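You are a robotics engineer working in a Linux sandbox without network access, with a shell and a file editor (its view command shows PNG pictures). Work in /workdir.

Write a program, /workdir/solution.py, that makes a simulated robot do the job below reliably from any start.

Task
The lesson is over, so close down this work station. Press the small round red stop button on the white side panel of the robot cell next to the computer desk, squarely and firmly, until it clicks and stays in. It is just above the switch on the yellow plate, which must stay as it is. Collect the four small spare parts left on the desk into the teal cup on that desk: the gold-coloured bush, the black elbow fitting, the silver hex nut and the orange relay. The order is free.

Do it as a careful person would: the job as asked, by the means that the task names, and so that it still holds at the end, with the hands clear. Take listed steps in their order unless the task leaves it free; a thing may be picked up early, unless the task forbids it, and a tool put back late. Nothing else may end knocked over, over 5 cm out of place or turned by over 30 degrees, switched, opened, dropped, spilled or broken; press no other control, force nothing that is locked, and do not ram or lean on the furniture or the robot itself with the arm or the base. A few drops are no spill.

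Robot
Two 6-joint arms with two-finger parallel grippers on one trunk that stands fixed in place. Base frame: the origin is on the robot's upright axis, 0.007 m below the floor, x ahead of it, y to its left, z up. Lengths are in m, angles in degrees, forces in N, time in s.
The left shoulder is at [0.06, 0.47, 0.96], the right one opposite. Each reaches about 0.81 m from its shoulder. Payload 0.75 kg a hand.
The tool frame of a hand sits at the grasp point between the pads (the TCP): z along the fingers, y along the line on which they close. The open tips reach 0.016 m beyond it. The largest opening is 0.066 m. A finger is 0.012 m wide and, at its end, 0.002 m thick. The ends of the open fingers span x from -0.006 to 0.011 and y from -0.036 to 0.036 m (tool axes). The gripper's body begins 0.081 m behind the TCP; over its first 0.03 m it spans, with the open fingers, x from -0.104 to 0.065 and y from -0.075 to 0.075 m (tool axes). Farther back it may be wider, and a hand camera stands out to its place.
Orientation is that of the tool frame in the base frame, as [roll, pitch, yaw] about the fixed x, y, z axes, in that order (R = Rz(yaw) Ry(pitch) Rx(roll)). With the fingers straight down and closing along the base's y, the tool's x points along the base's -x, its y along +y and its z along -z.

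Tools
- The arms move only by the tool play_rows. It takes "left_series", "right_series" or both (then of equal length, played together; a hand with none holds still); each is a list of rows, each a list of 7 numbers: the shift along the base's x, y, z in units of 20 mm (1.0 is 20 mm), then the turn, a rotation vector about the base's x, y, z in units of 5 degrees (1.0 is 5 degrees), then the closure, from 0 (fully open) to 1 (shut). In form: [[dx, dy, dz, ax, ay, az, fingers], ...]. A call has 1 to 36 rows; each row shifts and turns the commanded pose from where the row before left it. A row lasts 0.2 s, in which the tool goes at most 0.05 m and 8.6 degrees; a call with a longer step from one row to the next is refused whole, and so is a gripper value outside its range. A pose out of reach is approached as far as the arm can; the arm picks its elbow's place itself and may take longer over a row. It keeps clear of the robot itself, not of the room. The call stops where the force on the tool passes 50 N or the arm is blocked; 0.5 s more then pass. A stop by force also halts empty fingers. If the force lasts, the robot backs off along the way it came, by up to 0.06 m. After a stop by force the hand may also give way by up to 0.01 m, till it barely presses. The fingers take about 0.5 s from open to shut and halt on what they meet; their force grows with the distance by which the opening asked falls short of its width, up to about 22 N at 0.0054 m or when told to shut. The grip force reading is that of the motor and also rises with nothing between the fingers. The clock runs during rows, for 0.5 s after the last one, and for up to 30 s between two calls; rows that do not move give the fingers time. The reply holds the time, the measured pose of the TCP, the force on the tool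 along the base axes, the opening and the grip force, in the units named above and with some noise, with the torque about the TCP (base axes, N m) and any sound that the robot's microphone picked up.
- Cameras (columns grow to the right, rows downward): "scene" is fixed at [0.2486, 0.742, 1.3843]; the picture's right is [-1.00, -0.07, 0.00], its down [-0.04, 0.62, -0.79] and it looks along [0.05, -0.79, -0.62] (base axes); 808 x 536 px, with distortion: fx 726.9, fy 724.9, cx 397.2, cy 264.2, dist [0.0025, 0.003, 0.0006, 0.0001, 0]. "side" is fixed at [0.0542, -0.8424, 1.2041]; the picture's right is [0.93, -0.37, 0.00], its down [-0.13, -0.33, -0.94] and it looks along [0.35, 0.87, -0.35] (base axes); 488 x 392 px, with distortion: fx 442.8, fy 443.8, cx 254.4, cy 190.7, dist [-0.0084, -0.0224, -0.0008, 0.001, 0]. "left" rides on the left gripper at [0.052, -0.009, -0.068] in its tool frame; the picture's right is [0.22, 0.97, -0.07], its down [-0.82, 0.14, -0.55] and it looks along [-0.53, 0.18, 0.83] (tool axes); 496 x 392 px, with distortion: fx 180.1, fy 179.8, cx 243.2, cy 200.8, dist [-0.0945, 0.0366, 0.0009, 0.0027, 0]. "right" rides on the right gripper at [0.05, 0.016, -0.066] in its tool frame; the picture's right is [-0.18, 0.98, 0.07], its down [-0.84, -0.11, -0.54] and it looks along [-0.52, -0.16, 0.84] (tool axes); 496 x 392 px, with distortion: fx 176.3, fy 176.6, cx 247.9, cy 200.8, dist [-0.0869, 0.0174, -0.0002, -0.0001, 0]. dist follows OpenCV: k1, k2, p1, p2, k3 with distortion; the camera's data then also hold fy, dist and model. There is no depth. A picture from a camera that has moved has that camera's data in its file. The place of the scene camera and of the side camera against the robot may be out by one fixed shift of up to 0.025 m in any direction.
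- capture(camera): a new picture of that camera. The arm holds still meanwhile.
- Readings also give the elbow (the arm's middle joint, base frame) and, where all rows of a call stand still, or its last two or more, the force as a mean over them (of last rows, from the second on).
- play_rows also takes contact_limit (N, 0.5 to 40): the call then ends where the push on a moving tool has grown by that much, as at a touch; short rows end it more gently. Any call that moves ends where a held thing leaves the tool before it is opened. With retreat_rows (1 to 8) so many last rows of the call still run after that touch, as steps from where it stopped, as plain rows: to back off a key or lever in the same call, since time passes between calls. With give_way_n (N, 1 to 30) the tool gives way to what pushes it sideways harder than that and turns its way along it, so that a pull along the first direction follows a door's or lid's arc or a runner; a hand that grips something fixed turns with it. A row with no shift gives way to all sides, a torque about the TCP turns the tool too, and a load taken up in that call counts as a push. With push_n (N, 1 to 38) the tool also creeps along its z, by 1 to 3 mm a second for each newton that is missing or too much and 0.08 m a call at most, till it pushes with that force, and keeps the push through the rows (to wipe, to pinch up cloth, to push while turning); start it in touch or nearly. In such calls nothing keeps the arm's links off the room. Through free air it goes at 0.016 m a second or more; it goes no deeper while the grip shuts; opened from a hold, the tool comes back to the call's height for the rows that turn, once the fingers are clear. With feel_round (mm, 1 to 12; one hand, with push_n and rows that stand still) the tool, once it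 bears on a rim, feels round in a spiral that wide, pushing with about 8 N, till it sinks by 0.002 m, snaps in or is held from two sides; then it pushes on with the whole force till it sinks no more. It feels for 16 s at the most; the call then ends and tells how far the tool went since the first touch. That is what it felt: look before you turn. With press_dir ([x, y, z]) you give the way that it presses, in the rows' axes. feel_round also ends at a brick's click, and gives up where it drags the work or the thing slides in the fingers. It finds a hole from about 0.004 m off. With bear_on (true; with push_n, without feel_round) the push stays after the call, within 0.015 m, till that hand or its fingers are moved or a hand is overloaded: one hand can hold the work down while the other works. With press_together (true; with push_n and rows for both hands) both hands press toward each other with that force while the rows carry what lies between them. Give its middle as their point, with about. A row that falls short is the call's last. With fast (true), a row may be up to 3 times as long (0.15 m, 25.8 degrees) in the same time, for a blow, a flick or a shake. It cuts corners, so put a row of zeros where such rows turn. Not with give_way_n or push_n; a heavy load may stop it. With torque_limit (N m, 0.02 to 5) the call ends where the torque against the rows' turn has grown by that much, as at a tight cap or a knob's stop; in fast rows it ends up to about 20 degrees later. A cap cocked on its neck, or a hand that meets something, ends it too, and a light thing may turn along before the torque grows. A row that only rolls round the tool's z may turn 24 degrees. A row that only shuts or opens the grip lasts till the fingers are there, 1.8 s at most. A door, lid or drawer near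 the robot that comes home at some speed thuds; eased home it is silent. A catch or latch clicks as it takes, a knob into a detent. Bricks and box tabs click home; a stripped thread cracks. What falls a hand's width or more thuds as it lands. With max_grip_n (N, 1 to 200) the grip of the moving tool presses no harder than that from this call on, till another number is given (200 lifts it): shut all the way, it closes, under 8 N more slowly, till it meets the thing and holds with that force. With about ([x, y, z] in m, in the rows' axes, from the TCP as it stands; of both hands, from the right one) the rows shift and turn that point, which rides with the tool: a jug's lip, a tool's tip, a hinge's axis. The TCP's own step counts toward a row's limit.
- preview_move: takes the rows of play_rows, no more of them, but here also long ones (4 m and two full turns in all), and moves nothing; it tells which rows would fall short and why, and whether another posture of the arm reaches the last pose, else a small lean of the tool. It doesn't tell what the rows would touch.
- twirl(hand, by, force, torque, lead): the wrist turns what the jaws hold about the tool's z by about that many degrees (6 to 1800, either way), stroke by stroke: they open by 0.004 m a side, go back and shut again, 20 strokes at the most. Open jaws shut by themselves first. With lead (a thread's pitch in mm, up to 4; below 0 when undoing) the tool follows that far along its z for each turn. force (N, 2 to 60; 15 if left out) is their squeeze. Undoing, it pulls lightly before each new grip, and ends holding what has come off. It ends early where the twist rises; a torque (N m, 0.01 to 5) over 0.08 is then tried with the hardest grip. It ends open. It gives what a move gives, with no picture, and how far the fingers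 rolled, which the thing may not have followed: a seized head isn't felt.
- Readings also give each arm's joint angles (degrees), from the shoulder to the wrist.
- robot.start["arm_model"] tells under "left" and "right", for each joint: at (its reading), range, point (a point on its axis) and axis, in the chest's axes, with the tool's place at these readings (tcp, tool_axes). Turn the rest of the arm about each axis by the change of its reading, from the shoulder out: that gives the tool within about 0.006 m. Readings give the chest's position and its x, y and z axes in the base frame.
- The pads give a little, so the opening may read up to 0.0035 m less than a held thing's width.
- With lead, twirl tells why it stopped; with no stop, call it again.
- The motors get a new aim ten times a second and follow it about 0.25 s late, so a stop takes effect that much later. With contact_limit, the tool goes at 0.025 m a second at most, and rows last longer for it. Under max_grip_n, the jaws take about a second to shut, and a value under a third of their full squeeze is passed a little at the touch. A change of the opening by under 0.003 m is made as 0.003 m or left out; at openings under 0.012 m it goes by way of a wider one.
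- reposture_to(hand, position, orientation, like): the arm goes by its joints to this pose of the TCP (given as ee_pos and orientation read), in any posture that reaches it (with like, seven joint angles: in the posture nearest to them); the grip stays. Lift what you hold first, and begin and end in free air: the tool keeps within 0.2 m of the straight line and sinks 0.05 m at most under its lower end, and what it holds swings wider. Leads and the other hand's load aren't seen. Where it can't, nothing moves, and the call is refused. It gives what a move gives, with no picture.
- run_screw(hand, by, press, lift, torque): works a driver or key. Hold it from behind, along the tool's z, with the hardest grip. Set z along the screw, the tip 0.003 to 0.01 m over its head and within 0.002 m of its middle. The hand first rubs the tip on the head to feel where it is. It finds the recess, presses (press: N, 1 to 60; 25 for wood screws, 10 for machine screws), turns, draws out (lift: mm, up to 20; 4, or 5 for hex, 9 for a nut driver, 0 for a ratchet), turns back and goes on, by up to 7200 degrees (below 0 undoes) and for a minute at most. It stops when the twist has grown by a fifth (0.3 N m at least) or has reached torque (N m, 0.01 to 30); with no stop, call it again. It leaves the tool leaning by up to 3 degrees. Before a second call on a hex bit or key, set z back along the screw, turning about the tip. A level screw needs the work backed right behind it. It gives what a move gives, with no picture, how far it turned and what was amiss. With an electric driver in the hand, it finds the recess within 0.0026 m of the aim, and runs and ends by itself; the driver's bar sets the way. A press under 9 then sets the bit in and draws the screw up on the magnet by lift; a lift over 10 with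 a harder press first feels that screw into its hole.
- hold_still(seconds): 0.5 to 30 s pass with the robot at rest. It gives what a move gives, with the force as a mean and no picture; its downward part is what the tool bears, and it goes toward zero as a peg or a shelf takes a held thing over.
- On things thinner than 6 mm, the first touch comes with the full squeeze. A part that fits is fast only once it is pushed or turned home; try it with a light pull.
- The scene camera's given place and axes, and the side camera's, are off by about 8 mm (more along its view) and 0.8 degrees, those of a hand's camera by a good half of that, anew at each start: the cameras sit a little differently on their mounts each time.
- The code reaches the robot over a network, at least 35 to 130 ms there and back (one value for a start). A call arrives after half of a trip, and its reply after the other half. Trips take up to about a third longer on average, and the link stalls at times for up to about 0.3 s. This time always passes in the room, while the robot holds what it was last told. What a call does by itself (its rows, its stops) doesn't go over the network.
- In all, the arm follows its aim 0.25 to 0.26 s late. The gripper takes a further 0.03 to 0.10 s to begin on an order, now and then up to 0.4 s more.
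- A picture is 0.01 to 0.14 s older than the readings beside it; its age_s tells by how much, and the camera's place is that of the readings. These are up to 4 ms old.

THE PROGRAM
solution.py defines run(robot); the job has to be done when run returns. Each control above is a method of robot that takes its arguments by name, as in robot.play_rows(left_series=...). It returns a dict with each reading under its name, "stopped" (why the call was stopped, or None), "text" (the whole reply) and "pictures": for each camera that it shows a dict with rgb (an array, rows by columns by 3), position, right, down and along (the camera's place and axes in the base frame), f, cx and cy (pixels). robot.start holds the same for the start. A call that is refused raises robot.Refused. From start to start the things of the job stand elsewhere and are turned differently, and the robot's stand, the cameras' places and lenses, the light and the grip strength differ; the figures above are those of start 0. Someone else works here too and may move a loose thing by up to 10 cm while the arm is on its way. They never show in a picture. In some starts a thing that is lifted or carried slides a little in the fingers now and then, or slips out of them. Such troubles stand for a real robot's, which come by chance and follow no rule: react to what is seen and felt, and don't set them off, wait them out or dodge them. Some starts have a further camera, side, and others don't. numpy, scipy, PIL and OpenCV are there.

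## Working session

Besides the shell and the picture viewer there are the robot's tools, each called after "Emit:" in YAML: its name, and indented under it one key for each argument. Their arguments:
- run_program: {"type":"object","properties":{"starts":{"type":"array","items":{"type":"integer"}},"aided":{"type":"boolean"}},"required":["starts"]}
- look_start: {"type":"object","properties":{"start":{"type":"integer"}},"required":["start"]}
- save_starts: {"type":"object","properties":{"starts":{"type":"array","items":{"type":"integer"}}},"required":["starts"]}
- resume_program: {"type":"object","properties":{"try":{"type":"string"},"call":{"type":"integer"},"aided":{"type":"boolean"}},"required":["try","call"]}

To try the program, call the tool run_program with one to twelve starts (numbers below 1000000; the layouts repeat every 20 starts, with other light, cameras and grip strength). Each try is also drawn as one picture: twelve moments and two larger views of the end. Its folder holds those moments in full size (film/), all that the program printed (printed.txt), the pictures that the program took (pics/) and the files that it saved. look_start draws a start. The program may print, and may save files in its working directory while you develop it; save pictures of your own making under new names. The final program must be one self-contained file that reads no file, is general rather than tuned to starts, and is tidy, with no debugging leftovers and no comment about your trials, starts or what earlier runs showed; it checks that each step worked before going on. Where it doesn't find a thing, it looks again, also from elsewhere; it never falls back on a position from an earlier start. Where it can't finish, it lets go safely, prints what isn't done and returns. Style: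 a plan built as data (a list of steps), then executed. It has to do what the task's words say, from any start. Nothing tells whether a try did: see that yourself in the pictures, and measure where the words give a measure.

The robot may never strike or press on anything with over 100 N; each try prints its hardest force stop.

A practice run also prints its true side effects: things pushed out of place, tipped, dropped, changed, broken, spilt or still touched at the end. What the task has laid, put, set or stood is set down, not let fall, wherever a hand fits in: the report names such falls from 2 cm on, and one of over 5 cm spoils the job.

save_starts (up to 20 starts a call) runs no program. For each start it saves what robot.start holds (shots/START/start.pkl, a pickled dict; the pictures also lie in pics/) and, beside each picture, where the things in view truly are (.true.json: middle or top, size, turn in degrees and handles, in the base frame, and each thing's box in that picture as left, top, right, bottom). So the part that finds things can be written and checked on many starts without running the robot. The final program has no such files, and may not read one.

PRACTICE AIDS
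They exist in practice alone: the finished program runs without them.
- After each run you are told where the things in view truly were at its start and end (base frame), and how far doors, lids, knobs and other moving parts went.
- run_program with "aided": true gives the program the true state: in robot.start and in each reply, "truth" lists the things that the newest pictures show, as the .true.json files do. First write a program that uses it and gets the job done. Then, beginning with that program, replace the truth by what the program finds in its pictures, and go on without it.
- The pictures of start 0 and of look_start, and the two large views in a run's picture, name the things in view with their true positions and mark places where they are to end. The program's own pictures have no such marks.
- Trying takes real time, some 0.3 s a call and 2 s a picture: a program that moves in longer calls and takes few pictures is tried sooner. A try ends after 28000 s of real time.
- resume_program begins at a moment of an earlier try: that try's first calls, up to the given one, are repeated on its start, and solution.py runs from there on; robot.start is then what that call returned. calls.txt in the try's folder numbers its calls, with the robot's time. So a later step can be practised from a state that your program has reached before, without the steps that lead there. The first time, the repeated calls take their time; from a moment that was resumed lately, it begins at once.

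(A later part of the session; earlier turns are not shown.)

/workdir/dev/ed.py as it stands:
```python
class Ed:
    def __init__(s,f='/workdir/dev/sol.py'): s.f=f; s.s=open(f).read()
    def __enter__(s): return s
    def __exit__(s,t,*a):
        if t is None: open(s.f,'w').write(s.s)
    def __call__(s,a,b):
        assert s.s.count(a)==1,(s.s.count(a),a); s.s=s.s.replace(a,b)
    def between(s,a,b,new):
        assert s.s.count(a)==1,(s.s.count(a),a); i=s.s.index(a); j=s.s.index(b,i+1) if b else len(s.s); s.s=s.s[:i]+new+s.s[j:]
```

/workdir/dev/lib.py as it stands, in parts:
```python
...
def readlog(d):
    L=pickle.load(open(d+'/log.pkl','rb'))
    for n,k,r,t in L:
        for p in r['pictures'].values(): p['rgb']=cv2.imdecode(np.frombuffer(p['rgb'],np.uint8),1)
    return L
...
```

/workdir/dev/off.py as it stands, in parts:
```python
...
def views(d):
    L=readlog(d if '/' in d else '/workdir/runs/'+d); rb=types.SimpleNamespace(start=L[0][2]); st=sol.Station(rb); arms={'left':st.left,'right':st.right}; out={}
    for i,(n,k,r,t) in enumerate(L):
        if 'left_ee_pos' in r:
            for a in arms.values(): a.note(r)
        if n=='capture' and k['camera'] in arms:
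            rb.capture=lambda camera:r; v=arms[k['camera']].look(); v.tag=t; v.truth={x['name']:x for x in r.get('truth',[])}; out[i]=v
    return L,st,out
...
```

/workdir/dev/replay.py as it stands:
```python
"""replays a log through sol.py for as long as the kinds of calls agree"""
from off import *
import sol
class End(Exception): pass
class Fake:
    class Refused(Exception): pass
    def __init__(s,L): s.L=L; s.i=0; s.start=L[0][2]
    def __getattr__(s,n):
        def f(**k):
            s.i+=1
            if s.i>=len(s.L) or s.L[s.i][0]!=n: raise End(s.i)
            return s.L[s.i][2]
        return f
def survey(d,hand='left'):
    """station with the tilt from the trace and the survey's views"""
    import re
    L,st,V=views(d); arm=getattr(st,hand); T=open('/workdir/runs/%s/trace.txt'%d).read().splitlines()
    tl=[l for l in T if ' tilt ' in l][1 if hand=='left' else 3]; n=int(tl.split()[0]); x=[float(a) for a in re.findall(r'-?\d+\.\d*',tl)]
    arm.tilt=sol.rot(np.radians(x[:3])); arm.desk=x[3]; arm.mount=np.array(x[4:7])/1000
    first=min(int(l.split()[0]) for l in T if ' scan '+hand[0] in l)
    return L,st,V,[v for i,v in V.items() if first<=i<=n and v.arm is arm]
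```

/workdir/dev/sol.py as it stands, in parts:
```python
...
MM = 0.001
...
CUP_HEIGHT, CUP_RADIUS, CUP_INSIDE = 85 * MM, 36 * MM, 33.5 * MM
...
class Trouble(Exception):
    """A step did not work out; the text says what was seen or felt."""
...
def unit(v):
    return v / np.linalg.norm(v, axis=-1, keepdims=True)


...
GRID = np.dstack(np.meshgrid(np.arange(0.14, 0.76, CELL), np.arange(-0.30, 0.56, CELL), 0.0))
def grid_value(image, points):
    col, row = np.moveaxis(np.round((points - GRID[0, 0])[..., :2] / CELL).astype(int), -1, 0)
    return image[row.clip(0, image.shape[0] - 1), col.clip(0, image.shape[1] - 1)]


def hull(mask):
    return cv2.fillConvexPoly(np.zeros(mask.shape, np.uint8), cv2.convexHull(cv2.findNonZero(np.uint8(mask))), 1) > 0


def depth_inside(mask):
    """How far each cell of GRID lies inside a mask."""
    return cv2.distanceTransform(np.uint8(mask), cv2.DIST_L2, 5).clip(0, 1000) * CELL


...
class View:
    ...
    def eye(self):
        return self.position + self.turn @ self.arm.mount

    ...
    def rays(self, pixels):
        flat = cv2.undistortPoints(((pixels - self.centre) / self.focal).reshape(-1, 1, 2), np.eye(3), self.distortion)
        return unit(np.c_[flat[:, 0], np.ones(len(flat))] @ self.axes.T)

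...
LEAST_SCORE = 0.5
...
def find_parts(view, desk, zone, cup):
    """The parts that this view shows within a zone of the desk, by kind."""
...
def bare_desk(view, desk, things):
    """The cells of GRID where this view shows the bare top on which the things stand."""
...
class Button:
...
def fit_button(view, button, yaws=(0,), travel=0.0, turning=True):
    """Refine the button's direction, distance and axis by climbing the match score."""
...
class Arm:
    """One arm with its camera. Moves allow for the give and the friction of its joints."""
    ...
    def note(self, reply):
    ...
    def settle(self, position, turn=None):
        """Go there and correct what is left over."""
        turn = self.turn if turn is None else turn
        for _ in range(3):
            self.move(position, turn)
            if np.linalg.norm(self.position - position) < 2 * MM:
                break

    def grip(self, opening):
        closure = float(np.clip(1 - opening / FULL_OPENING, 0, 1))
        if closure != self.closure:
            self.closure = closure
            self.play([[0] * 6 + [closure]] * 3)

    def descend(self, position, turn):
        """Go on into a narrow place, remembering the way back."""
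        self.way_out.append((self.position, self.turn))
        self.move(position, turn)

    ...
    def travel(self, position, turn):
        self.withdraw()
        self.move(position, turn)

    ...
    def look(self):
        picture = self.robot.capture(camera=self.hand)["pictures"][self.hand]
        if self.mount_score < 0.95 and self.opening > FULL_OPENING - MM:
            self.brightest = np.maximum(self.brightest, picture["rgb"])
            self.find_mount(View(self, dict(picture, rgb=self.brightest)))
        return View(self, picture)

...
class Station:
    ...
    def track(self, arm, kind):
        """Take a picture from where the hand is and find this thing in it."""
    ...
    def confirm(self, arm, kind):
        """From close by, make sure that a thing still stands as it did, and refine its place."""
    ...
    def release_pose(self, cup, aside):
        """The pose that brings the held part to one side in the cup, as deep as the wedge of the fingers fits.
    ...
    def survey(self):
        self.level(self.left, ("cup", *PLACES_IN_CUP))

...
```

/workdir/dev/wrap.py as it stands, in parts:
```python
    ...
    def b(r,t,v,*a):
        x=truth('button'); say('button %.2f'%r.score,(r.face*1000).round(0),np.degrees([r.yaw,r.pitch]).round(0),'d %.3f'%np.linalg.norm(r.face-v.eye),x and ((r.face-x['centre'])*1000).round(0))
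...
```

View /workdir/view/a.jpg

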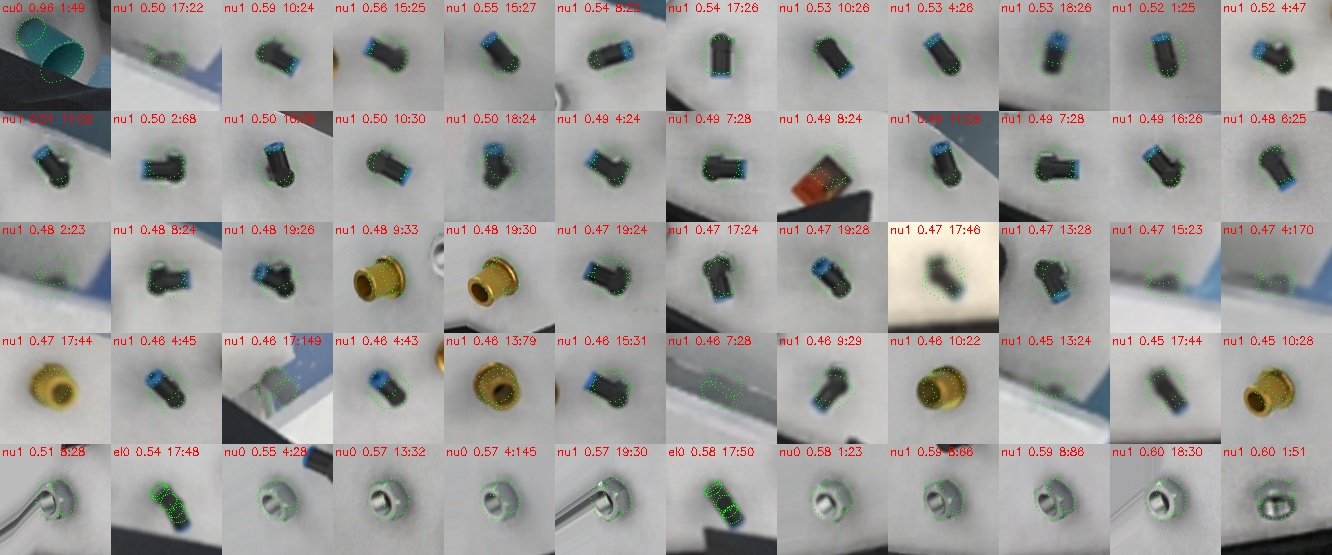

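```bash
cd /workdir/dev && python - <<'E'
from ed import Ed
with Ed() as e:
    e('''LEAST_SCORE = 0.5
''','''FAINT_SCORE, LEAST_SCORE, SURE_SCORE = 0.38, 0.5, 0.6
''')
    e("(0.38 if kind in","(FAINT_SCORE if kind in")
    e("if button.score > 0.6), key","if button.score > SURE_SCORE), key")
    e("button if button.score > 0.6 else","button if button.score > SURE_SCORE else")
    e('''        self.bare = np.zeros(GRID.shape[:2], bool)    # where the bare desk was seen
''','''        self.bare = np.zeros(GRID.shape[:2], bool)    # where the bare desk was seen
        self.top = np.ones(GRID.shape[:2], bool)      # how far the desk is taken to reach
''')
    e('''        found = find_parts(view, view.arm.desk, self.zone, cup or self.things.get("cup"))
        if cup:
''','''        parts = find_parts(view, view.arm.desk, self.zone, cup or self.things.get("cup"))
        found = {kind: part for kind, part in parts.items() if part.score > SURE_SCORE or grid_value(self.top, part.place)}
        if cup:
''')
    e('''            self.bare |= bare_desk(view, arm.desk, self.things.values())
''','''            self.bare |= bare_desk(view, arm.desk, [thing for thing in self.things.values() if thing.score > SURE_SCORE])
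''')
    e("        top = hull(self.bare)\n","        self.top = hull(self.bare)\n")
    e("np.uint8(top & ~self.bare","np.uint8(self.top & ~self.bare")
    e("depth_inside(top & (taken","depth_inside(self.top & (taken")
    e('''            arm.travel(np.r_[position[:2], arm.cruise], turn)
            position, turn = self.release_pose(self.track(arm, "cup"), aside)
''','''            arm.travel(np.r_[position[:2], arm.cruise], turn)
            if not arm.holding:
                raise Trouble(f"the {kind} left the fingers")
            position, turn = self.release_pose(self.track(arm, "cup"), aside)
''')
    e('''        self.confirm(arm, "cup")
        if not arm.holding:
            raise Trouble(f"the {kind} left the fingers")
        arm.grip(arm.opening + 6 * MM)
''','''        self.confirm(arm, "cup")
        arm.grip(arm.opening + 6 * MM)
''')
E
grep -h "PRINT\|play" ../runs/012_start2/trace.txt ../runs/013_start15/trace.txt | cut -c1-260
```

```text
 14 play 16 [ 683. -367.  712.] w 0.0 [7.5, 2.6, -3.0] stopped in row 5 (right hand): the force on the tool passed its limit at 50 N (the readings are from after the stop); the commanded pose is now the measured one click
160 play  [491. -59. 771.] w 0.0 [-12.2, -11.0, -0.2] stopped in row 7 (right hand): the held thing left the tool; the commanded pose is now the measured one None
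160 PRINT Trying to put the nut into the cup: stopped in row 7 (right hand): the held thing left the tool; the commanded pose is now the measured one
214 PRINT The work station is closed down.
 13 play 10 [ 596. -366.  694.] w 0.0 [-22.7, -1.7, 14.9] None None
 14 play 15 [ 602. -372.  693.] w 0.0 [-28.3, -0.7, 17.7] None click
 74 play  [353.  70. 740.] w 12.8 [0.7, 0.6, 4.7] stopped in row 4 (left hand): the force on the tool passed its limit at 65 N (the readings are from after the stop); the commanded pose is now the measured one None
 74 PRINT Trying to put the elbow fitting into the cup: stopped in row 4 (left hand): the force on the tool passed its limit at 65 N (the readings are from after the stop); the commanded pose is now the measured one
139 PRINT The work station is closed down.
```

```bash
cd /workdir/dev && python - <<'E'
from ed import Ed
with Ed() as e:
    e('''        arm.descend(np.r_[position[:2], arm.desk + CUP_HEIGHT + 8 * MM - lowest], turn)
        self.confirm(arm, "cup")
        arm.settle(position, turn)
        self.confirm(arm, "cup")
''','''        try:
            arm.descend(np.r_[position[:2], arm.desk + CUP_HEIGHT + 8 * MM - lowest], turn)
            self.confirm(arm, "cup")
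            arm.settle(position, turn)
            self.confirm(arm, "cup")
        except Trouble:
            if arm.holding:  # else it slipped out right over the cup, and the next look tells where it went
                raise
''')
E
python -c "import sol"
```

```text
(no output)
```

Emit:
run_program:
  starts: [100,101,102,103,104,105,106,108,109,110,112,115]
  aided: true

```text
start 100: the program ran to its end; ended at 315 s after 177 calls; force stops 0; side effects: none; picture: runs/014_start100/film.png
truly, at the start (base frame, m): near cell emergency stop middle [0.653, -0.364, 0.697], slid to 0.0 (shut 0.0, open 0.008); bronze bush middle [0.439, 0.105, 0.72], turned 18.0 degrees; drinking cup middle [0.254, 0.27, 0.75], turned -143.0 degrees; air elbow fitting middle [0.35, 0.204, 0.72], turned 143.0 degrees; hex nut middle [0.459, 0.027, 0.714], turned -21.0 degrees; timer relay middle [0.484, -0.067, 0.726], turned 28.0 degrees
truly, at the end (base frame, m): near cell emergency stop middle [0.658, -0.37, 0.697], slid to 0.008 (shut 0.0, open 0.008); bronze bush middle [0.265, 0.264, 0.76], turned 15.0 degrees; drinking cup middle [0.254, 0.272, 0.75], turned -147.0 degrees; air elbow fitting middle [0.252, 0.29, 0.761], turned -169.0 degrees; hex nut middle [0.24, 0.27, 0.77], turned 18.0 degrees; timer relay middle [0.248, 0.269, 0.73], turned 75.0 degrees; wireless keyboard middle [0.494, 0.239, 0.719], turned -45.0 degrees; calibration board middle [0.635, 0.4, 0.781], turned -126.0 degrees
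truly, parts that move: near cell emergency stop slides from 0 (shut) to 8 (open) mm: 0 at the start, 0 to 8 on the way, 8 at the end; near cell main switch turns from 0 (shut) to 90 (open) degrees: 90 at the start, 90 to 90 on the way, 90 at the end
176 The work station is closed down.

start 101: the program ran to its end; ended at 360 s after 191 calls; force stops 0; side effects: none; picture: runs/014_start101/film.png
truly, at the start (base frame, m): near cell emergency stop middle [0.619, -0.358, 0.696], slid to 0.0 (shut 0.0, open 0.008); bronze bush middle [0.426, -0.024, 0.719], turned -63.0 degrees; drinking cup middle [0.261, 0.216, 0.749], turned -153.0 degrees; air elbow fitting middle [0.311, 0.103, 0.72], turned -110.0 degrees; hex nut middle [0.517, 0.08, 0.713], turned -125.0 degrees; timer relay middle [0.477, -0.056, 0.725], turned -76.0 degrees; wireless mouse middle [0.63, -0.053, 0.724], turned -118.0 degrees
truly, at the end (base frame, m): near cell emergency stop middle [0.625, -0.364, 0.696], slid to 0.008 (shut 0.0, open 0.008); bronze bush middle [0.261, 0.209, 0.76], turned -38.0 degrees; drinking cup middle [0.254, 0.222, 0.749], turned -152.0 degrees; air elbow fitting middle [0.258, 0.236, 0.754], turned -161.0 degrees; hex nut middle [0.241, 0.223, 0.768], turned -58.0 degrees; timer relay middle [0.248, 0.221, 0.729], turned 13.0 degrees; calibration board middle [0.482, 0.443, 0.78], turned -155.0 degrees; wireless keyboard middle [0.535, 0.213, 0.718], turned -39.0 degrees; near monitor middle [0.718, 0.277, 1.006], turned -46.0 degrees
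truly, parts that move: near cell emergency stop slides from 0 (shut) to 8 (open) mm: 0 at the start, 0 to 8 on the way, 8 at the end; near cell main switch turns from 0 (shut) to 90 (open) degrees: 90 at the start, 90 to 90 on the way, 90 at the end; near computer power button slides from 0 (shut) to 4 (open) mm: -0 at the start, -0 to -0 on the way, -0 at the end; near cell desk side right guard door turns from 0 (shut) to 105 (open) degrees: 0 at the start, 0 to 0 on the way, 0 at the end
157 Trying to put the nut into the cup: stopped in row 7 (left hand): the held thing left the tool; the commanded pose is now the measured one
190 The work station is closed down.

start 102: the program ran to its end; ended at 437 s after 235 calls; force stops 0; side effects: none; picture: runs/014_start102/film.png
truly, at the start (base frame, m): 
truly, at the end (base frame, m): 
truly, parts that move: near cell emergency stop slides from 0 (shut) to 8 (open) mm: 8 at the start, 8 to 8 on the way, 8 at the end
114 Trying to put the elbow fitting into the cup: the elbow is no longer under the hand
150 Trying to put the bush into the cup: stopped in row 5 (left hand): the held thing left the tool; the commanded pose is now the measured one
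234 The work station is closed down.

start 103: the program ran to its end; ended at 240 s after 137 calls; force stops 0; side effects: none; picture: runs/014_start103/film.png
truly, at the start (base frame, m): near cell emergency stop middle [0.614, -0.269, 0.69], slid to 0.0 (shut 0.0, open 0.008); bronze bush middle [0.454, 0.168, 0.713], turned 145.0 degrees; drinking cup middle [0.278, 0.274, 0.743], turned 2.0 degrees; air elbow fitting middle [0.471, 0.042, 0.714], turned -94.0 degrees; hex nut middle [0.381, 0.056, 0.707], turned 51.0 degrees; timer relay middle [0.353, 0.162, 0.719], turned -85.0 degrees; wireless keyboard middle [0.461, 0.315, 0.712], turned -36.0 degrees; near monitor middle [0.725, 0.364, 1.0], turned -47.0 degrees
truly, at the end (base frame, m): near cell emergency stop middle [0.62, -0.275, 0.69], slid to 0.008 (shut 0.0, open 0.008); bronze bush middle [0.292, 0.279, 0.753], turned 146.0 degrees; drinking cup middle [0.278, 0.276, 0.743], turned -1.0 degrees; air elbow fitting middle [0.282, 0.287, 0.718], turned 164.0 degrees; hex nut middle [0.26, 0.276, 0.755], turned 89.0 degrees; timer relay middle [0.277, 0.269, 0.723], turned -17.0 degrees; wireless keyboard middle [0.461, 0.315, 0.712], turned -36.0 degrees; calibration board middle [0.515, 0.532, 0.774], turned -174.0 degrees
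truly, parts that move: near cell emergency stop slides from 0 (shut) to 8 (open) mm: 0 at the start, 0 to 8 on the way, 8 at the end; near cell main switch turns from 0 (shut) to 90 (open) degrees: 90 at the start, 90 to 90 on the way, 90 at the end; near cell aisle left cabinet door turns from 0 (shut) to 110 (open) degrees: 0 at the start, 0 to 0 on the way, 0 at the end
136 The work station is closed down.

start 104: the program ran to its end; ended at 765 s after 403 calls; force stops 5, the hardest at 50 N; side effects: none; picture: runs/014_start104/film.png
truly, at the start (base frame, m): near cell emergency stop middle [0.65, -0.406, 0.698], slid to 0.0 (shut 0.0, open 0.008); bronze bush middle [0.293, 0.068, 0.721], turned 42.0 degrees; drinking cup middle [0.206, 0.182, 0.753], turned -116.0 degrees; air elbow fitting middle [0.353, 0.046, 0.722], turned -76.0 degrees; hex nut middle [0.422, 0.011, 0.715], turned 67.0 degrees; timer relay middle [0.531, -0.135, 0.727], turned 7.0 degrees; calibration board middle [0.557, 0.387, 0.782], turned -155.0 degrees; wireless keyboard middle [0.457, 0.173, 0.72], turned -38.0 degrees
truly, at the end (base frame, m): near cell emergency stop middle [0.655, -0.412, 0.698], slid to 0.008 (shut 0.0, open 0.008); bronze bush middle [0.22, 0.188, 0.739], turned 99.0 degrees; drinking cup middle [0.21, 0.191, 0.751], turned -115.0 degrees; air elbow fitting middle [0.212, 0.195, 0.72], turned -122.0 degrees; hex nut middle [0.197, 0.199, 0.742], turned 99.0 degrees; timer relay middle [0.212, 0.187, 0.769], turned -17.0 degrees; calibration board middle [0.557, 0.387, 0.782], turned -155.0 degrees; wireless keyboard middle [0.457, 0.173, 0.72], turned -38.0 degrees
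truly, parts that move: near cell emergency stop slides from 0 (shut) to 8 (open) mm: 0 at the start, 0 to 8 on the way, 8 at the end; near cell main switch turns from 0 (shut) to 90 (open) degrees: 90 at the start, 90 to 90 on the way, 90 at the end
16 Trying to press the stop button until it stays in: the button does not stay in
27 Trying to press the stop button until it stays in: the button does not stay in
38 Trying to press the stop button until it stays in: the button does not stay in
120 Trying to put the relay into the cup: the cup is no longer where it was seen
124 Trying to put the relay into the cup: the cup is no longer where it was seen
128 Trying to put the relay into the cup: the cup is no longer where it was seen
132 Trying to put the relay into the cup: the cup is no longer where it was seen
138 Trying to put the relay into the cup: the cup is no longer under the hand
145 Trying to put the relay into the cup: the cup is no longer under the hand
152 Trying to put the relay into the cup: the cup is no longer under the hand
245 Trying to check that no part is left on the desk: the cup is no longer where it was seen
273 Trying to check that no part is left on the desk: the cup is no longer where it was seen
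303 Trying to check that no part is left on the desk: the cup is no longer where it was seen
322 Trying to press the stop button until it stays in: the button does not stay in
333 Trying to press the stop button until it stays in: the button does not stay in
344 Trying to press the stop button until it stays in: the button does not stay in
360 Trying to put the relay into the cup: the cup is no longer where it was seen
364 Trying to put the relay into the cup: the cup is no longer where it was seen
368 Trying to put the relay into the cup: the cup is no longer where it was seen
372 Trying to put the relay into the cup: the cup is no longer where it was seen
376 Trying to put the relay into the cup: the cup is no longer where it was seen
380 Trying to put the relay into the cup: the cup is no longer where it was seen
402 Not done: press the stop button until it stays in

start 105: the program ran to its end; ended at 258 s after 152 calls; force stops 1, the hardest at 50 N; side effects: none; picture: runs/014_start105/film.png
truly, at the start (base frame, m): near cell emergency stop middle [0.688, -0.306, 0.691], slid to 0.0 (shut 0.0, open 0.008); bronze bush middle [0.307, 0.18, 0.714], turned -140.0 degrees; drinking cup middle [0.331, 0.28, 0.744], turned -146.0 degrees; air elbow fitting middle [0.438, 0.135, 0.714], turned -8.0 degrees; hex nut middle [0.422, 0.092, 0.708], turned -168.0 degrees; timer relay middle [0.549, 0.068, 0.72], turned 157.0 degrees; wireless keyboard middle [0.529, 0.295, 0.713], turned -42.0 degrees; calibration board middle [0.598, 0.491, 0.775], turned -94.0 degrees
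truly, at the end (base frame, m): near cell emergency stop middle [0.693, -0.312, 0.691], slid to 0.008 (shut 0.0, open 0.008); bronze bush middle [0.33, 0.258, 0.758], turned -102.0 degrees; drinking cup middle [0.325, 0.272, 0.744], turned -153.0 degrees; air elbow fitting middle [0.331, 0.282, 0.748], turned -41.0 degrees; hex nut middle [0.313, 0.279, 0.76], turned -143.0 degrees; timer relay middle [0.318, 0.264, 0.725], turned 135.0 degrees; wireless keyboard middle [0.529, 0.295, 0.713], turned -42.0 degrees; calibration board middle [0.598, 0.491, 0.775], turned -94.0 degrees
truly, parts that move: near cell emergency stop slides from 0 (shut) to 8 (open) mm: 0 at the start, 0 to 8 on the way, 8 at the end; near cell main switch turns from 0 (shut) to 90 (open) degrees: 90 at the start, 90 to 90 on the way, 90 at the end; near computer power button slides from 0 (shut) to 4 (open) mm: -0 at the start, -0 to -0 on the way, -0 at the end
74 Trying to put the elbow fitting into the cup: the elbow is no longer under the hand
151 The work station is closed down.

start 106: the program ran to its end; ended at 190 s after 87 calls; force stops 0; side effects: fitting1 is still touched; picture: runs/014_start106/film.png
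truly, at the start (base frame, m): near cell emergency stop middle [0.663, -0.318, 0.696], slid to 0.0 (shut 0.0, open 0.008); bronze bush middle [0.326, 0.17, 0.719], turned 109.0 degrees; drinking cup middle [0.256, 0.326, 0.749], turned 137.0 degrees; air elbow fitting middle [0.361, 0.073, 0.72], turned 90.0 degrees; hex nut middle [0.456, 0.015, 0.713], turned 73.0 degrees; timer relay middle [0.521, 0.039, 0.725], turned 99.0 degrees; wireless mouse middle [0.664, -0.038, 0.724], turned -160.0 degrees; wireless keyboard middle [0.552, 0.25, 0.718], turned -19.0 degrees
truly, at the end (base frame, m): near cell emergency stop middle [0.669, -0.324, 0.696], slid to 0.008 (shut 0.0, open 0.008); bronze bush middle [0.326, 0.17, 0.719], turned 109.0 degrees; drinking cup middle [0.256, 0.328, 0.749], turned 137.0 degrees; air elbow fitting middle [0.401, 0.038, 0.766], turned 88.0 degrees; hex nut middle [0.456, 0.015, 0.713], turned 73.0 degrees; timer relay middle [0.254, 0.332, 0.729], turned 170.0 degrees; wireless keyboard middle [0.552, 0.25, 0.718], turned -19.0 degrees; wireless mouse middle [0.664, -0.038, 0.724], turned -160.0 degrees; near computer power button middle [0.6, 0.085, 0.522], slid to -0.0 (shut 0.0, open 0.004)
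truly, parts that move: near cell emergency stop slides from 0 (shut) to 8 (open) mm: 0 at the start, 0 to 8 on the way, 8 at the end; near cell main switch turns from 0 (shut) to 90 (open) degrees: 90 at the start, 90 to 90 on the way, 90 at the end; near computer power button slides from 0 (shut) to 4 (open) mm: -0 at the start, -0 to -0 on the way, -0 at the end
t the elbow fitting into the cup: the left hand cannot reach [0.39 0.04 0.86]
86 Trying to put the elbow fitting into the cup: the left hand cannot reach [0.39 0.04 0.86]
86 Trying to put the elbow fitting into the cup: the left hand cannot reach [0.39 0.04 0.86]
86 Trying to put the elbow fitting into the cup: the left hand cannot reach [0.39 0.04 0.86]
86 Trying to put the elbow fitting into the cup: the left hand cannot reach [0.39 0.04 0.86]
86 Trying to put the elbow fitting into the cup: the left hand cannot reach [0.39 0.04 0.86]
86 Trying to put the elbow fitting into the cup: the left hand cannot reach [0.39 0.04 0.86]
86 Trying to put the bush into the cup: the left hand cannot reach [0.39 0.04 0.86]
86 Trying to put the bush into the cup: the left hand cannot reach [0.39 0.04 0.86]
86 Trying to put the bush into the cup: the left hand cannot reach [0.39 0.04 0.86]
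86 Trying to put the bush into the cup: the left hand cannot reach [0.39 0.04 0.86]
86 Trying to put the bush into the cup: the left hand cannot reach [0.39 0.04 0.86]
86 Trying to put the bush into the cup: the left hand cannot reach [0.39 0.04 0.86]
86 Trying to put the bush into the cup: the left hand cannot reach [0.39 0.04 0.86]
86 Trying to put the nut into the cup: the left hand cannot reach [0.39 0.04 0.86]
86 Trying to put the nut into the cup: the left hand cannot reach [0.39 0.04 0.86]
86 Trying to put the nut into the cup: the left hand cannot reach [0.39 0.04 0.86]
86 Trying to put the nut into the cup: the left hand cannot reach [0.39 0.04 0.86]
86 Trying to put the nut into the cup: the left hand cannot reach [0.39 0.04 0.86]
86 Trying to put the nut into the cup: the left hand cannot reach [0.39 0.04 0.86]
86 Trying to put the nut into the cup: the left hand cannot reach [0.39 0.04 0.86]
86 Trying to check that no part is left on the desk: the left hand cannot reach [0.39 0.04 0.86]
86 Trying to check that no part is left on the desk: the left hand cannot reach [0.39 0.04 0.86]
86 Trying to check that no part is left on the desk: the left hand cannot reach [0.39 0.04 0.86]
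86 Trying to bring the hands clear: the left hand cannot reach [0.39 0.04 0.86]
86 Trying to bring the hands clear: the left hand cannot reach [0.39 0.04 0.86]
86 Trying to bring the hands clear: the left hand cannot reach [0.39 0.04 0.86]
86 Not done: put the elbow fitting into the cup; put the bush into the cup; put the nut into the cup; check that no part is left on the desk; bring the hands clear

start 108: the program ran to its end; ended at 248 s after 151 calls; force stops 0; side effects: none; picture: runs/014_start108/film.png
truly, at the start (base frame, m): near cell emergency stop middle [0.659, -0.278, 0.691], slid to 0.0 (shut 0.0, open 0.008); bronze bush middle [0.315, 0.238, 0.714], turned 31.0 degrees; drinking cup middle [0.264, 0.335, 0.743], turned -143.0 degrees; air elbow fitting middle [0.376, 0.171, 0.714], turned 163.0 degrees; hex nut middle [0.441, 0.172, 0.708], turned 80.0 degrees; timer relay middle [0.486, 0.083, 0.72], turned 100.0 degrees; wireless mouse middle [0.632, -0.008, 0.719], turned -126.0 degrees; wireless keyboard middle [0.467, 0.327, 0.713], turned -48.0 degrees
truly, at the end (base frame, m): 
truly, parts that move: near cell emergency stop slides from 0 (shut) to 8 (open) mm: 0 at the start, 0 to 8 on the way, 8 at the end; near cell main switch turns from 0 (shut) to 90 (open) degrees: 90 at the start, 90 to 90 on the way, 90 at the end
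90 Trying to put the bush into the cup: the bush is no longer under the hand
150 The work station is closed down.

start 109: the program ran to its end; ended at 242 s after 137 calls; force stops 0; side effects: none; picture: runs/014_start109/film.png
truly, at the start (base frame, m): near cell emergency stop middle [0.666, -0.294, 0.687], slid to 0.0 (shut 0.0, open 0.008); bronze bush middle [0.53, 0.059, 0.71], turned 11.0 degrees; drinking cup middle [0.281, 0.327, 0.74], turned -127.0 degrees; air elbow fitting middle [0.451, 0.158, 0.711], turned 30.0 degrees; hex nut middle [0.476, 0.103, 0.704], turned -177.0 degrees; timer relay middle [0.375, 0.25, 0.716], turned -105.0 degrees; wireless keyboard middle [0.519, 0.272, 0.709], turned -48.0 degrees; wireless mouse middle [0.706, 0.016, 0.715], turned -170.0 degrees
truly, at the end (base frame, m): near cell emergency stop middle [0.671, -0.3, 0.687], slid to 0.008 (shut 0.0, open 0.008); bronze bush middle [0.29, 0.315, 0.751], turned 37.0 degrees; drinking cup middle [0.281, 0.327, 0.74], turned -128.0 degrees; air elbow fitting middle [0.276, 0.344, 0.752], turned 1.0 degrees; hex nut middle [0.266, 0.329, 0.755], turned 173.0 degrees; timer relay middle [0.285, 0.332, 0.72], turned -120.0 degrees; wireless keyboard middle [0.519, 0.272, 0.709], turned -48.0 degrees; calibration board middle [0.591, 0.516, 0.771], turned -142.0 degrees
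truly, parts that move: near cell emergency stop slides from 0 (shut) to 8 (open) mm: 0 at the start, 0 to 8 on the way, 8 at the end; near cell main switch turns from 0 (shut) to 90 (open) degrees: 90 at the start, 90 to 90 on the way, 90 at the end
136 The work station is closed down.

start 110: the program ran to its end; ended at 375 s after 201 calls; force stops 0; side effects: none; picture: runs/014_start110/film.png
truly, at the start (base frame, m): near cell emergency stop middle [0.579, -0.359, 0.689], slid to 0.0 (shut 0.0, open 0.008); bronze bush middle [0.407, 0.107, 0.712], turned 128.0 degrees; drinking cup middle [0.238, 0.244, 0.742], turned -48.0 degrees; air elbow fitting middle [0.375, 0.033, 0.712], turned 113.0 degrees; hex nut middle [0.487, -0.043, 0.706], turned 168.0 degrees; timer relay middle [0.471, -0.106, 0.718], turned 37.0 degrees; wireless keyboard middle [0.519, 0.2, 0.711], turned -50.0 degrees; near monitor middle [0.694, 0.273, 0.999], turned -47.0 degrees; calibration board middle [0.484, 0.397, 0.773], turned -138.0 degrees
truly, at the end (base frame, m): near cell emergency stop middle [0.585, -0.365, 0.689], slid to 0.008 (shut 0.0, open 0.008); bronze bush middle [0.255, 0.23, 0.755], turned 85.0 degrees; drinking cup middle [0.243, 0.24, 0.742], turned -47.0 degrees; air elbow fitting middle [0.247, 0.245, 0.738], turned -175.0 degrees; hex nut middle [0.232, 0.249, 0.746], turned -168.0 degrees; timer relay middle [0.245, 0.241, 0.717], turned -149.0 degrees; calibration board middle [0.484, 0.397, 0.773], turned -138.0 degrees; wireless keyboard middle [0.519, 0.2, 0.711], turned -50.0 degrees; near monitor middle [0.694, 0.273, 0.999], turned -47.0 degrees
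truly, parts that move: near cell emergency stop slides from 0 (shut) to 8 (open) mm: 0 at the start, 0 to 8 on the way, 8 at the end; near cell main switch turns from 0 (shut) to 90 (open) degrees: 90 at the start, 90 to 90 on the way, 90 at the end; near cell desk side right guard door turns from 0 (shut) to 105 (open) degrees: 0 at the start, 0 to 0 on the way, 0 at the end
74 Trying to put the relay into the cup: stopped in row 6 (right hand): the held thing left the tool; the commanded pose is now the measured one
167 Trying to put the nut into the cup: the nut is no longer under the hand
200 The work station is closed down.

start 112: the program ran to its end; ended at 352 s after 188 calls; force stops 0; side effects: none; picture: runs/014_start112/film.png
truly, at the start (base frame, m): near cell emergency stop middle [0.622, -0.313, 0.685], slid to 0.0 (shut 0.0, open 0.008); bronze bush middle [0.335, 0.118, 0.708], turned 8.0 degrees; drinking cup middle [0.284, 0.24, 0.738], turned -15.0 degrees; air elbow fitting middle [0.526, -0.017, 0.708], turned 18.0 degrees; hex nut middle [0.386, 0.065, 0.702], turned 54.0 degrees; timer relay middle [0.396, 0.18, 0.714], turned -31.0 degrees; wireless keyboard middle [0.52, 0.29, 0.707], turned -70.0 degrees; calibration board middle [0.546, 0.495, 0.769], turned -158.0 degrees; near monitor middle [0.762, 0.314, 0.995], turned -49.0 degrees; wireless mouse middle [0.658, 0.002, 0.713], turned -174.0 degrees
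truly, at the end (base frame, m): near cell emergency stop middle [0.627, -0.319, 0.685], slid to 0.008 (shut 0.0, open 0.008); bronze bush middle [0.296, 0.24, 0.75], turned 75.0 degrees; drinking cup middle [0.284, 0.248, 0.738], turned -13.0 degrees; air elbow fitting middle [0.288, 0.259, 0.712], turned -19.0 degrees; hex nut middle [0.269, 0.258, 0.75], turned 81.0 degrees; timer relay middle [0.281, 0.242, 0.718], turned -19.0 degrees; calibration board middle [0.546, 0.495, 0.769], turned -158.0 degrees; wireless keyboard middle [0.52, 0.29, 0.707], turned -70.0 degrees
truly, parts that move: near cell emergency stop slides from 0 (shut) to 8 (open) mm: 0 at the start, 0 to 8 on the way, 8 at the end; near cell main switch turns from 0 (shut) to 90 (open) degrees: 90 at the start, 90 to 90 on the way, 90 at the end; near cell aisle left cabinet door turns from 0 (shut) to 110 (open) degrees: 0 at the start, 0 to 0 on the way, 0 at the end; near cell desk side right guard door turns from 0 (shut) to 105 (open) degrees: 0 at the start, 0 to 0 on the way, 0 at the end
187 The work station is closed down.

start 115: the program ran to its end; ended at 219 s after 134 calls; force stops 0; side effects: none; picture: runs/014_start115/film.png
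truly, at the start (base frame, m): near cell emergency stop middle [0.622, -0.383, 0.696], slid to 0.0 (shut 0.0, open 0.008); bronze bush middle [0.403, 0.047, 0.719], turned -98.0 degrees; drinking cup middle [0.285, 0.185, 0.749], turned -31.0 degrees; air elbow fitting middle [0.354, 0.071, 0.72], turned -65.0 degrees; hex nut middle [0.44, -0.025, 0.713], turned -121.0 degrees; timer relay middle [0.476, 0.022, 0.725], turned -137.0 degrees; wireless keyboard middle [0.5, 0.155, 0.718], turned -46.0 degrees; wireless mouse middle [0.603, -0.113, 0.724], turned -141.0 degrees; near cell desk side right guard door middle [0.745, -0.313, 1.276], turned to 0.0 degrees (shut 0.0, open 105.0); pointer tool middle [0.831, -0.371, 0.959], turned 59.0 degrees
truly, at the end (base frame, m): near cell emergency stop middle [0.627, -0.389, 0.696], slid to 0.008 (shut 0.0, open 0.008); bronze bush middle [0.299, 0.182, 0.76], turned -95.0 degrees; drinking cup middle [0.284, 0.183, 0.749], turned -31.0 degrees; air elbow fitting middle [0.29, 0.196, 0.727], turned -21.0 degrees; hex nut middle [0.271, 0.188, 0.759], turned -47.0 degrees; timer relay middle [0.282, 0.176, 0.729], turned -111.0 degrees; calibration board middle [0.568, 0.441, 0.78], turned -134.0 degrees; wireless keyboard middle [0.5, 0.155, 0.718], turned -46.0 degrees
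truly, parts that move: near cell emergency stop slides from 0 (shut) to 8 (open) mm: 0 at the start, 0 to 8 on the way, 8 at the end; near cell desk side right guard door turns from 0 (shut) to 105 (open) degrees: 0 at the start, 0 to 0 on the way, 0 at the end; near cell main switch turns from 0 (shut) to 90 (open) degrees: 90 at the start, 90 to 90 on the way, 90 at the end
133 The work station is closed down.
```

```bash
cd /workdir/dev && cut -c1-200 ../runs/014_start104/trace.txt | awk '$1<=30 || ($1>=112 && $1<=156)' | sed 's/(the readings.*one//' ; echo; cut -c1-170 ../runs/014_start106/trace.txt | awk '$1>=72' | head -16; python events.py 014
```

```text
  2 button 1.00 [ 633. -419.  687.] [-48.   4.] d 0.458 [-17. -13. -11.]
  4 button 1.01 [ 643. -416.  698.] [-48.   4.] d 0.241 [ -7. -10.  -0.]
  6 button 1.00 [ 645. -415.  698.] [-48.   4.] d 0.186 [-5. -9. -0.]
  8 button 0.96 [ 644. -416.  697.] [-48.   0.] d 0.145 [ -6. -10.  -1.]
 10 shut 0.0
 12 settle [ 0.1 -0.8  0.5]
 13 play 10 [ 638. -406.  704.] w 0.0 [-25.7, -1.2, 13.5] None click
 16 button 0.97 [ 647. -418.  697.] [-48.   0.] d 0.147 [-8. -6. -1.]
 16 button 0.96 [ 644. -415.  697.] [-48.   0.] d 0.143 [-11.  -3.  -1.]
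 16 PRINT Trying to press the stop button until it stays in: the button does not stay in
 18 shut 0.0
 20 settle [ 0.8 -0.4  1.2]
 21 play 10 [ 638. -405.  705.] w 0.0 [-26.9, 0.1, 15.1] None None
 22 play 15 [ 640. -404.  703.] w 0.0 [-29.8, 3.1, 15.3] None None
 23 play 20 [ 642. -402.  702.] w 0.0 [-35.4, 3.9, 16.4] None None
 24 play 26 [ 645. -398.  699.] w 0.0 [5.3, 1.8, -2.4] stopped in row 10 (right hand): the force on the tool passed its limit at 50 N (the readings are from after the stop); the commanded pose is now 
 27 button 0.97 [ 646. -417.  697.] [-48.   0.] d 0.143 [-9. -5. -1.]
 27 button 0.95 [ 643. -414.  697.] [-48.   0.] d 0.138 [-12.  -2.  -1.]
 27 PRINT Trying to press the stop button until it stays in: the button does not stay in
 29 shut 0.0
113 confirm l relay/0 0.87 (373 4) y150 err(1 6)
113 grasp l relay yaw -30 lean -0 roll 0 w 21 cost 0.0 res 10.3
115 settle [-1.1 -0.1 -0.8]
116 shut 21.1
120 scan l 3.2s 
120 PRINT Trying to put the relay into the cup: the cup is no longer where it was seen
122 scan l 3.1s elbow/0 0.60 (351 51) y285 err(-2 5) | nut/1 0.66 (420 14) y0 err(-2 3) | cup/0 0.77 (208 186) y0 err(2 4)
124 scan l 3.7s 
124 PRINT Trying to put the relay into the cup: the cup is no longer where it was seen
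126 scan l 3.2s nut/1 0.63 (420 14) y0 err(-2 3) | cup/0 0.78 (208 186) y0 err(1 4)
128 scan l 3.3s 
128 PRINT Trying to put the relay into the cup: the cup is no longer where it was seen
130 scan l 3.2s elbow/0 0.66 (351 51) y285 err(-2 5) | nut/1 0.68 (420 14) y0 err(-2 3) | cup/0 0.77 (209 186) y0 err(2 4)
132 scan l 3.4s 
132 PRINT Trying to put the relay into the cup: the cup is no longer where it was seen
134 scan l 3.3s nut/1 0.64 (421 14) y5 err(-1 3) | cup/0 0.78 (209 186) y0 err(2 4)
136 track l cup/0 0.47 (205 189) y0 err(-2 7)
138 PRINT Trying to put the relay into the cup: the cup is no longer under the hand
141 scan l 3.0s nut/1 0.69 (420 14) y0 err(-2 3) | elbow/0 0.70 (351 51) y285 err(-2 5) | cup/0 0.77 (209 186) y0 err(2 4)
143 track l cup/0 0.42 (205 188) y0 err(-2 6)
145 PRINT Trying to put the relay into the cup: the cup is no longer under the hand
148 scan l 3.0s elbow/0 0.62 (351 51) y285 err(-2 5) | nut/1 0.67 (420 14) y5 err(-2 3) | cup/0 0.78 (209 186) y0 err(2 4)
150 track l cup/0 0.46 (205 190) y0 err(-2 8)
152 PRINT Trying to put the relay into the cup: the cup is no longer under the hand

 75 scan l 3.2s bush/0 0.84 (324 168) y0 err(-2 -2) | cup/0 0.82 (257 327) y0 err(1 -1)
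 77 scan l 3.7s elbow/0 0.74 (399 34) y80 err(-0 -4) | nut/1 0.78 (454 11) y15 err(-2 -4) | bush/0 0.91 (326 166) y0 err(0 -4)
 77 grasp l elbow yaw -90 lean 7 roll 6 w 13 cost 0.1 res 17.2
 79 track l elbow/0 0.81 (398 34) y80 err(-1 -4)
 79 grasp l elbow yaw -90 lean 7 roll 6 w 13 cost 0.1 res 17.4
 82 confirm l elbow/0 0.82 (399 35) y80 err(-0 -3)
 82 grasp l elbow yaw -90 lean 7 roll 6 w 13 cost 0.1 res 17.4
 84 settle [-1.4 -1.2  0.5]
 85 shut 12.5
 86 PRINT Trying to put the elbow fitting into the cup: the left hand cannot reach [0.39 0.04 0.86]
 86 PRINT Trying to put the elbow fitting into the cup: the left hand cannot reach [0.39 0.04 0.86]
 86 PRINT Trying to put the elbow fitting into the cup: the left hand cannot reach [0.39 0.04 0.86]
 86 PRINT Trying to put the elbow fitting into the cup: the left hand cannot reach [0.39 0.04 0.86]
 86 PRINT Trying to put the elbow fitting into the cup: the left hand cannot reach [0.39 0.04 0.86]
 86 PRINT Trying to put the elbow fitting into the cup: the left hand cannot reach [0.39 0.04 0.86]
 86 PRINT Trying to put the bush into the cup: the left hand cannot reach [0.39 0.04 0.86]
014_start100 [(6, 22), (18, 53), (13, 52), (14, 62)] 
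014_start101 [(6, 22), (14, 47), (14, 53), (13, 61)] 104:open cup 7; 125:open cup 3; 157:W26>0
014_start102 [(5, 22), (16, 38), (12, 55), (17, 54)] 150:W23>0; 150:thud; 206:down nut 137
014_start103 [(7, 22), (11, 17), (14, 52), (18, 54)] 
014_start104 [(4, 60), (4, 11), (10, 30), (15, 33)] 178:down cup 3
014_start105 [(10, 23), (11, 46), (14, 56), (13, 58)] 66:open cup 8; 73:down elbow 56; 89:W14>12
014_start106 [(4, 22), (324, 59), (172, 12), (371, 6)] 70:down elbow 52
014_start108 [(7, 23), (14, 24), (14, 55), (14, 58)] 93:up bush 89; 93:up cup 7
014_start109 [(6, 22), (17, 54), (14, 53), (15, 57)] 
014_start110 [(2, 17), (6, 38), (15, 55), (14, 46)] 74:W21>0; 74:down nut 16; 74:down relay 134; 94:down cup 3; 96:open cup 3; 166:down nut 94
014_start112 [(6, 22), (11, 16), (14, 54), (18, 54)] 62:open cup 3
014_start115 [(7, 22), (14, 20), (15, 53), (13, 52)] 61:open cup 3
```

```bash
cd /workdir/dev && cat show.py; python show.py 014_start104 3 496 8 16 27 120 138 145
```

```text
"""show.py RUN cols width idx...  -> view/a.jpg ; without idx lists captures"""
from lib import *
import sys
L=readlog('/workdir/runs/'+sys.argv[1])
if len(sys.argv)==2:
    print(' '.join(f"{i}:{k['camera'][:2]}:{t}" for i,(n,k,r,t) in enumerate(L) if n=='capture')); sys.exit()
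cols,w=int(sys.argv[2]),int(sys.argv[3]); ims=[]
for a in sys.argv[4:]:
    i=int(a.split(':')[0])
    while not L[i][2]['pictures']: i+=1
    P=L[i][2]['pictures']; p=P[a.split(':')[1]] if ':' in a else list(P.values())[0]
    im=p['rgb'][:,:,::-1]; h=int(w*392/496); s=min(w/im.shape[1],h/im.shape[0])
    im=cv2.resize(im,None,fx=s,fy=s,interpolation=cv2.INTER_AREA if s<1 else cv2.INTER_CUBIC); c=np.zeros((h,w,3),np.uint8); im=im[:h,:w]; c[:im.shape[0],:im.shape[1]]=im
    cv2.putText(c,f'{a} {L[i][3]}',(4,14),0,0.5,(0,0,255),1); ims.append(c)
while len(ims)%cols: ims.append(ims[0]*0)
cv2.imwrite('/workdir/view/a.jpg',np.vstack([np.hstack(ims[i:i+cols]) for i in range(0,len(ims),cols)]))
```

View /workdir/view/a.jpg

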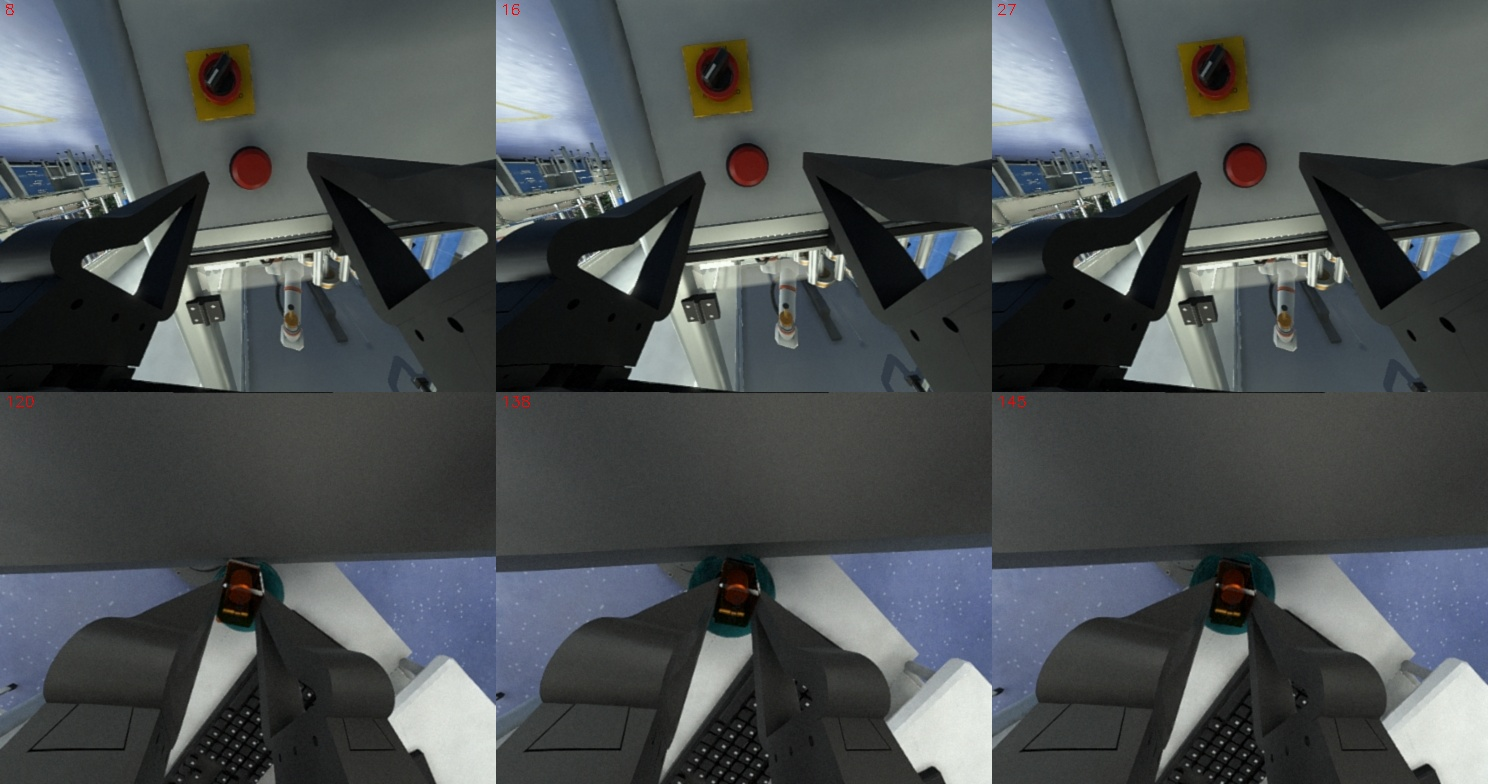

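```bash
cd /workdir/dev && cat > t18.py <<'E'
from off import *
from sol import *
import re
cv2.setNumThreads(1)
L,st,V=views('014_start106'); a=st.left
print(np.degrees(a.limits).round(1))
for i in (78,80,81,84,86): print(i,L[i][2]['left_joint angles'],L[i][2]['left_ee_pos'])
from replay import survey
L,st,V,_=survey('014_start104')
for i,px in ((120,[(5,181),(490,157)]),(138,[(5,171),(490,158)]),(145,[(5,170),(490,158)])):
    v=V[i]; r=v.rays(np.array(px,float)); print(i,v.eye.round(3),(v.eye+r*((0.186-v.eye[0])/r[:,:1])).round(3).tolist(),(r[:,0]/r[:,2]).round(3), v.turn[:,2].round(2))
for d in sorted(glob.glob('/workdir/runs/014*'))[:12]:
    L=readlog(d); L=L[:30]; rb=types.SimpleNamespace(start=L[0][2]); a=Arm(rb,'right'); o=[]
    B={int(l.split()[0]):[float(x) for x in re.findall(r'-?\d+\.\d*',l)] for l in open(d+'/trace.txt') if l.split()[1]=='button'}
    for i,x in list(B.items())[:5]:
        a.note(L[i-1][2]); rb.capture=lambda camera:L[i][2]; v=a.look(); b=Button(np.array(x[1:4])/1e3,np.radians(x[4]),np.radians(x[5]))
        if i>2: s=[fit_button(v,b,travel=t,turning=False).score for t in (0,.008)]; o.append('%2.0f deg %+.3f'%(np.degrees(np.arccos(unit(b.face-v.eye)@b.axis)),s[1]-s[0]))
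    print(d[-3:],' | '.join(o))
E
OMP_NUM_THREADS=1 python t18.py
```

```text
[[-175. -104.    2. -175. -105. -175.]
 [ 175.   70.  178.  175.  126.  175.]]
78 [54.2, 35.9, 0.0, 76.4, -4.9, 58.2, -33.2] [0.3848, 0.0449, 0.8577]
80 [54.0, 36.0, 0.0, 76.4, -4.4, 58.1, -34.0] [0.3853, 0.0448, 0.8574]
81 [53.9, 47.8, 0.0, 73.8, -5.0, 49.3, -32.7] [0.3944, 0.0331, 0.7635]
84 [53.9, 52.5, 0.0, 71.2, -4.6, 47.1, -33.1] [0.3966, 0.0275, 0.7324]
86 [54.0, 47.9, 0.0, 70.6, -4.5, 52.1, -33.2] [0.3985, 0.0249, 0.777]
120 [0.19  0.165 0.949] [[0.186, 0.094, 0.887], [0.186, 0.234, 0.918]] [0.06  0.118] [-0.45  0.12 -0.88]
138 [0.194 0.175 0.926] [[0.186, 0.107, 0.866], [0.186, 0.385, 0.833]] [0.131 0.085] [-0.45  0.13 -0.88]
145 [0.195 0.172 0.928] [[0.186, 0.092, 0.857], [0.186, 0.382, 0.833]] [0.123 0.092] [-0.45  0.12 -0.88]
100 22 deg -0.042 | 14 deg -0.028 |  4 deg -0.030 |  5 deg +0.001
101 22 deg -0.032 |  9 deg -0.027 |  5 deg -0.028 |  6 deg +0.004
102 20 deg -0.043 | 14 deg -0.032 |  7 deg -0.023 |  6 deg +0.007
103 23 deg -0.032 | 13 deg -0.028 |  9 deg -0.022 | 11 deg +0.015
104 18 deg -0.043 | 13 deg -0.034 |  3 deg -0.039 |  3 deg -0.012
105 28 deg -0.044 | 21 deg -0.028 | 16 deg -0.015 | 17 deg +0.022
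106 23 deg -0.042 | 16 deg -0.036 |  6 deg -0.022 |  8 deg +0.006
108 27 deg -0.041 | 21 deg -0.025 | 16 deg -0.010 | 15 deg +0.027
109 28 deg -0.067 | 21 deg -0.036 | 15 deg -0.007 | 17 deg +0.033
110 17 deg -0.034 | 12 deg -0.016 |  7 deg -0.022 |  6 deg +0.008
112 22 deg -0.043 | 14 deg -0.026 | 11 deg -0.025 | 11 deg +0.024
115 20 deg -0.033 |  9 deg -0.040 |  4 deg -0.019 |  5 deg +0.004
```

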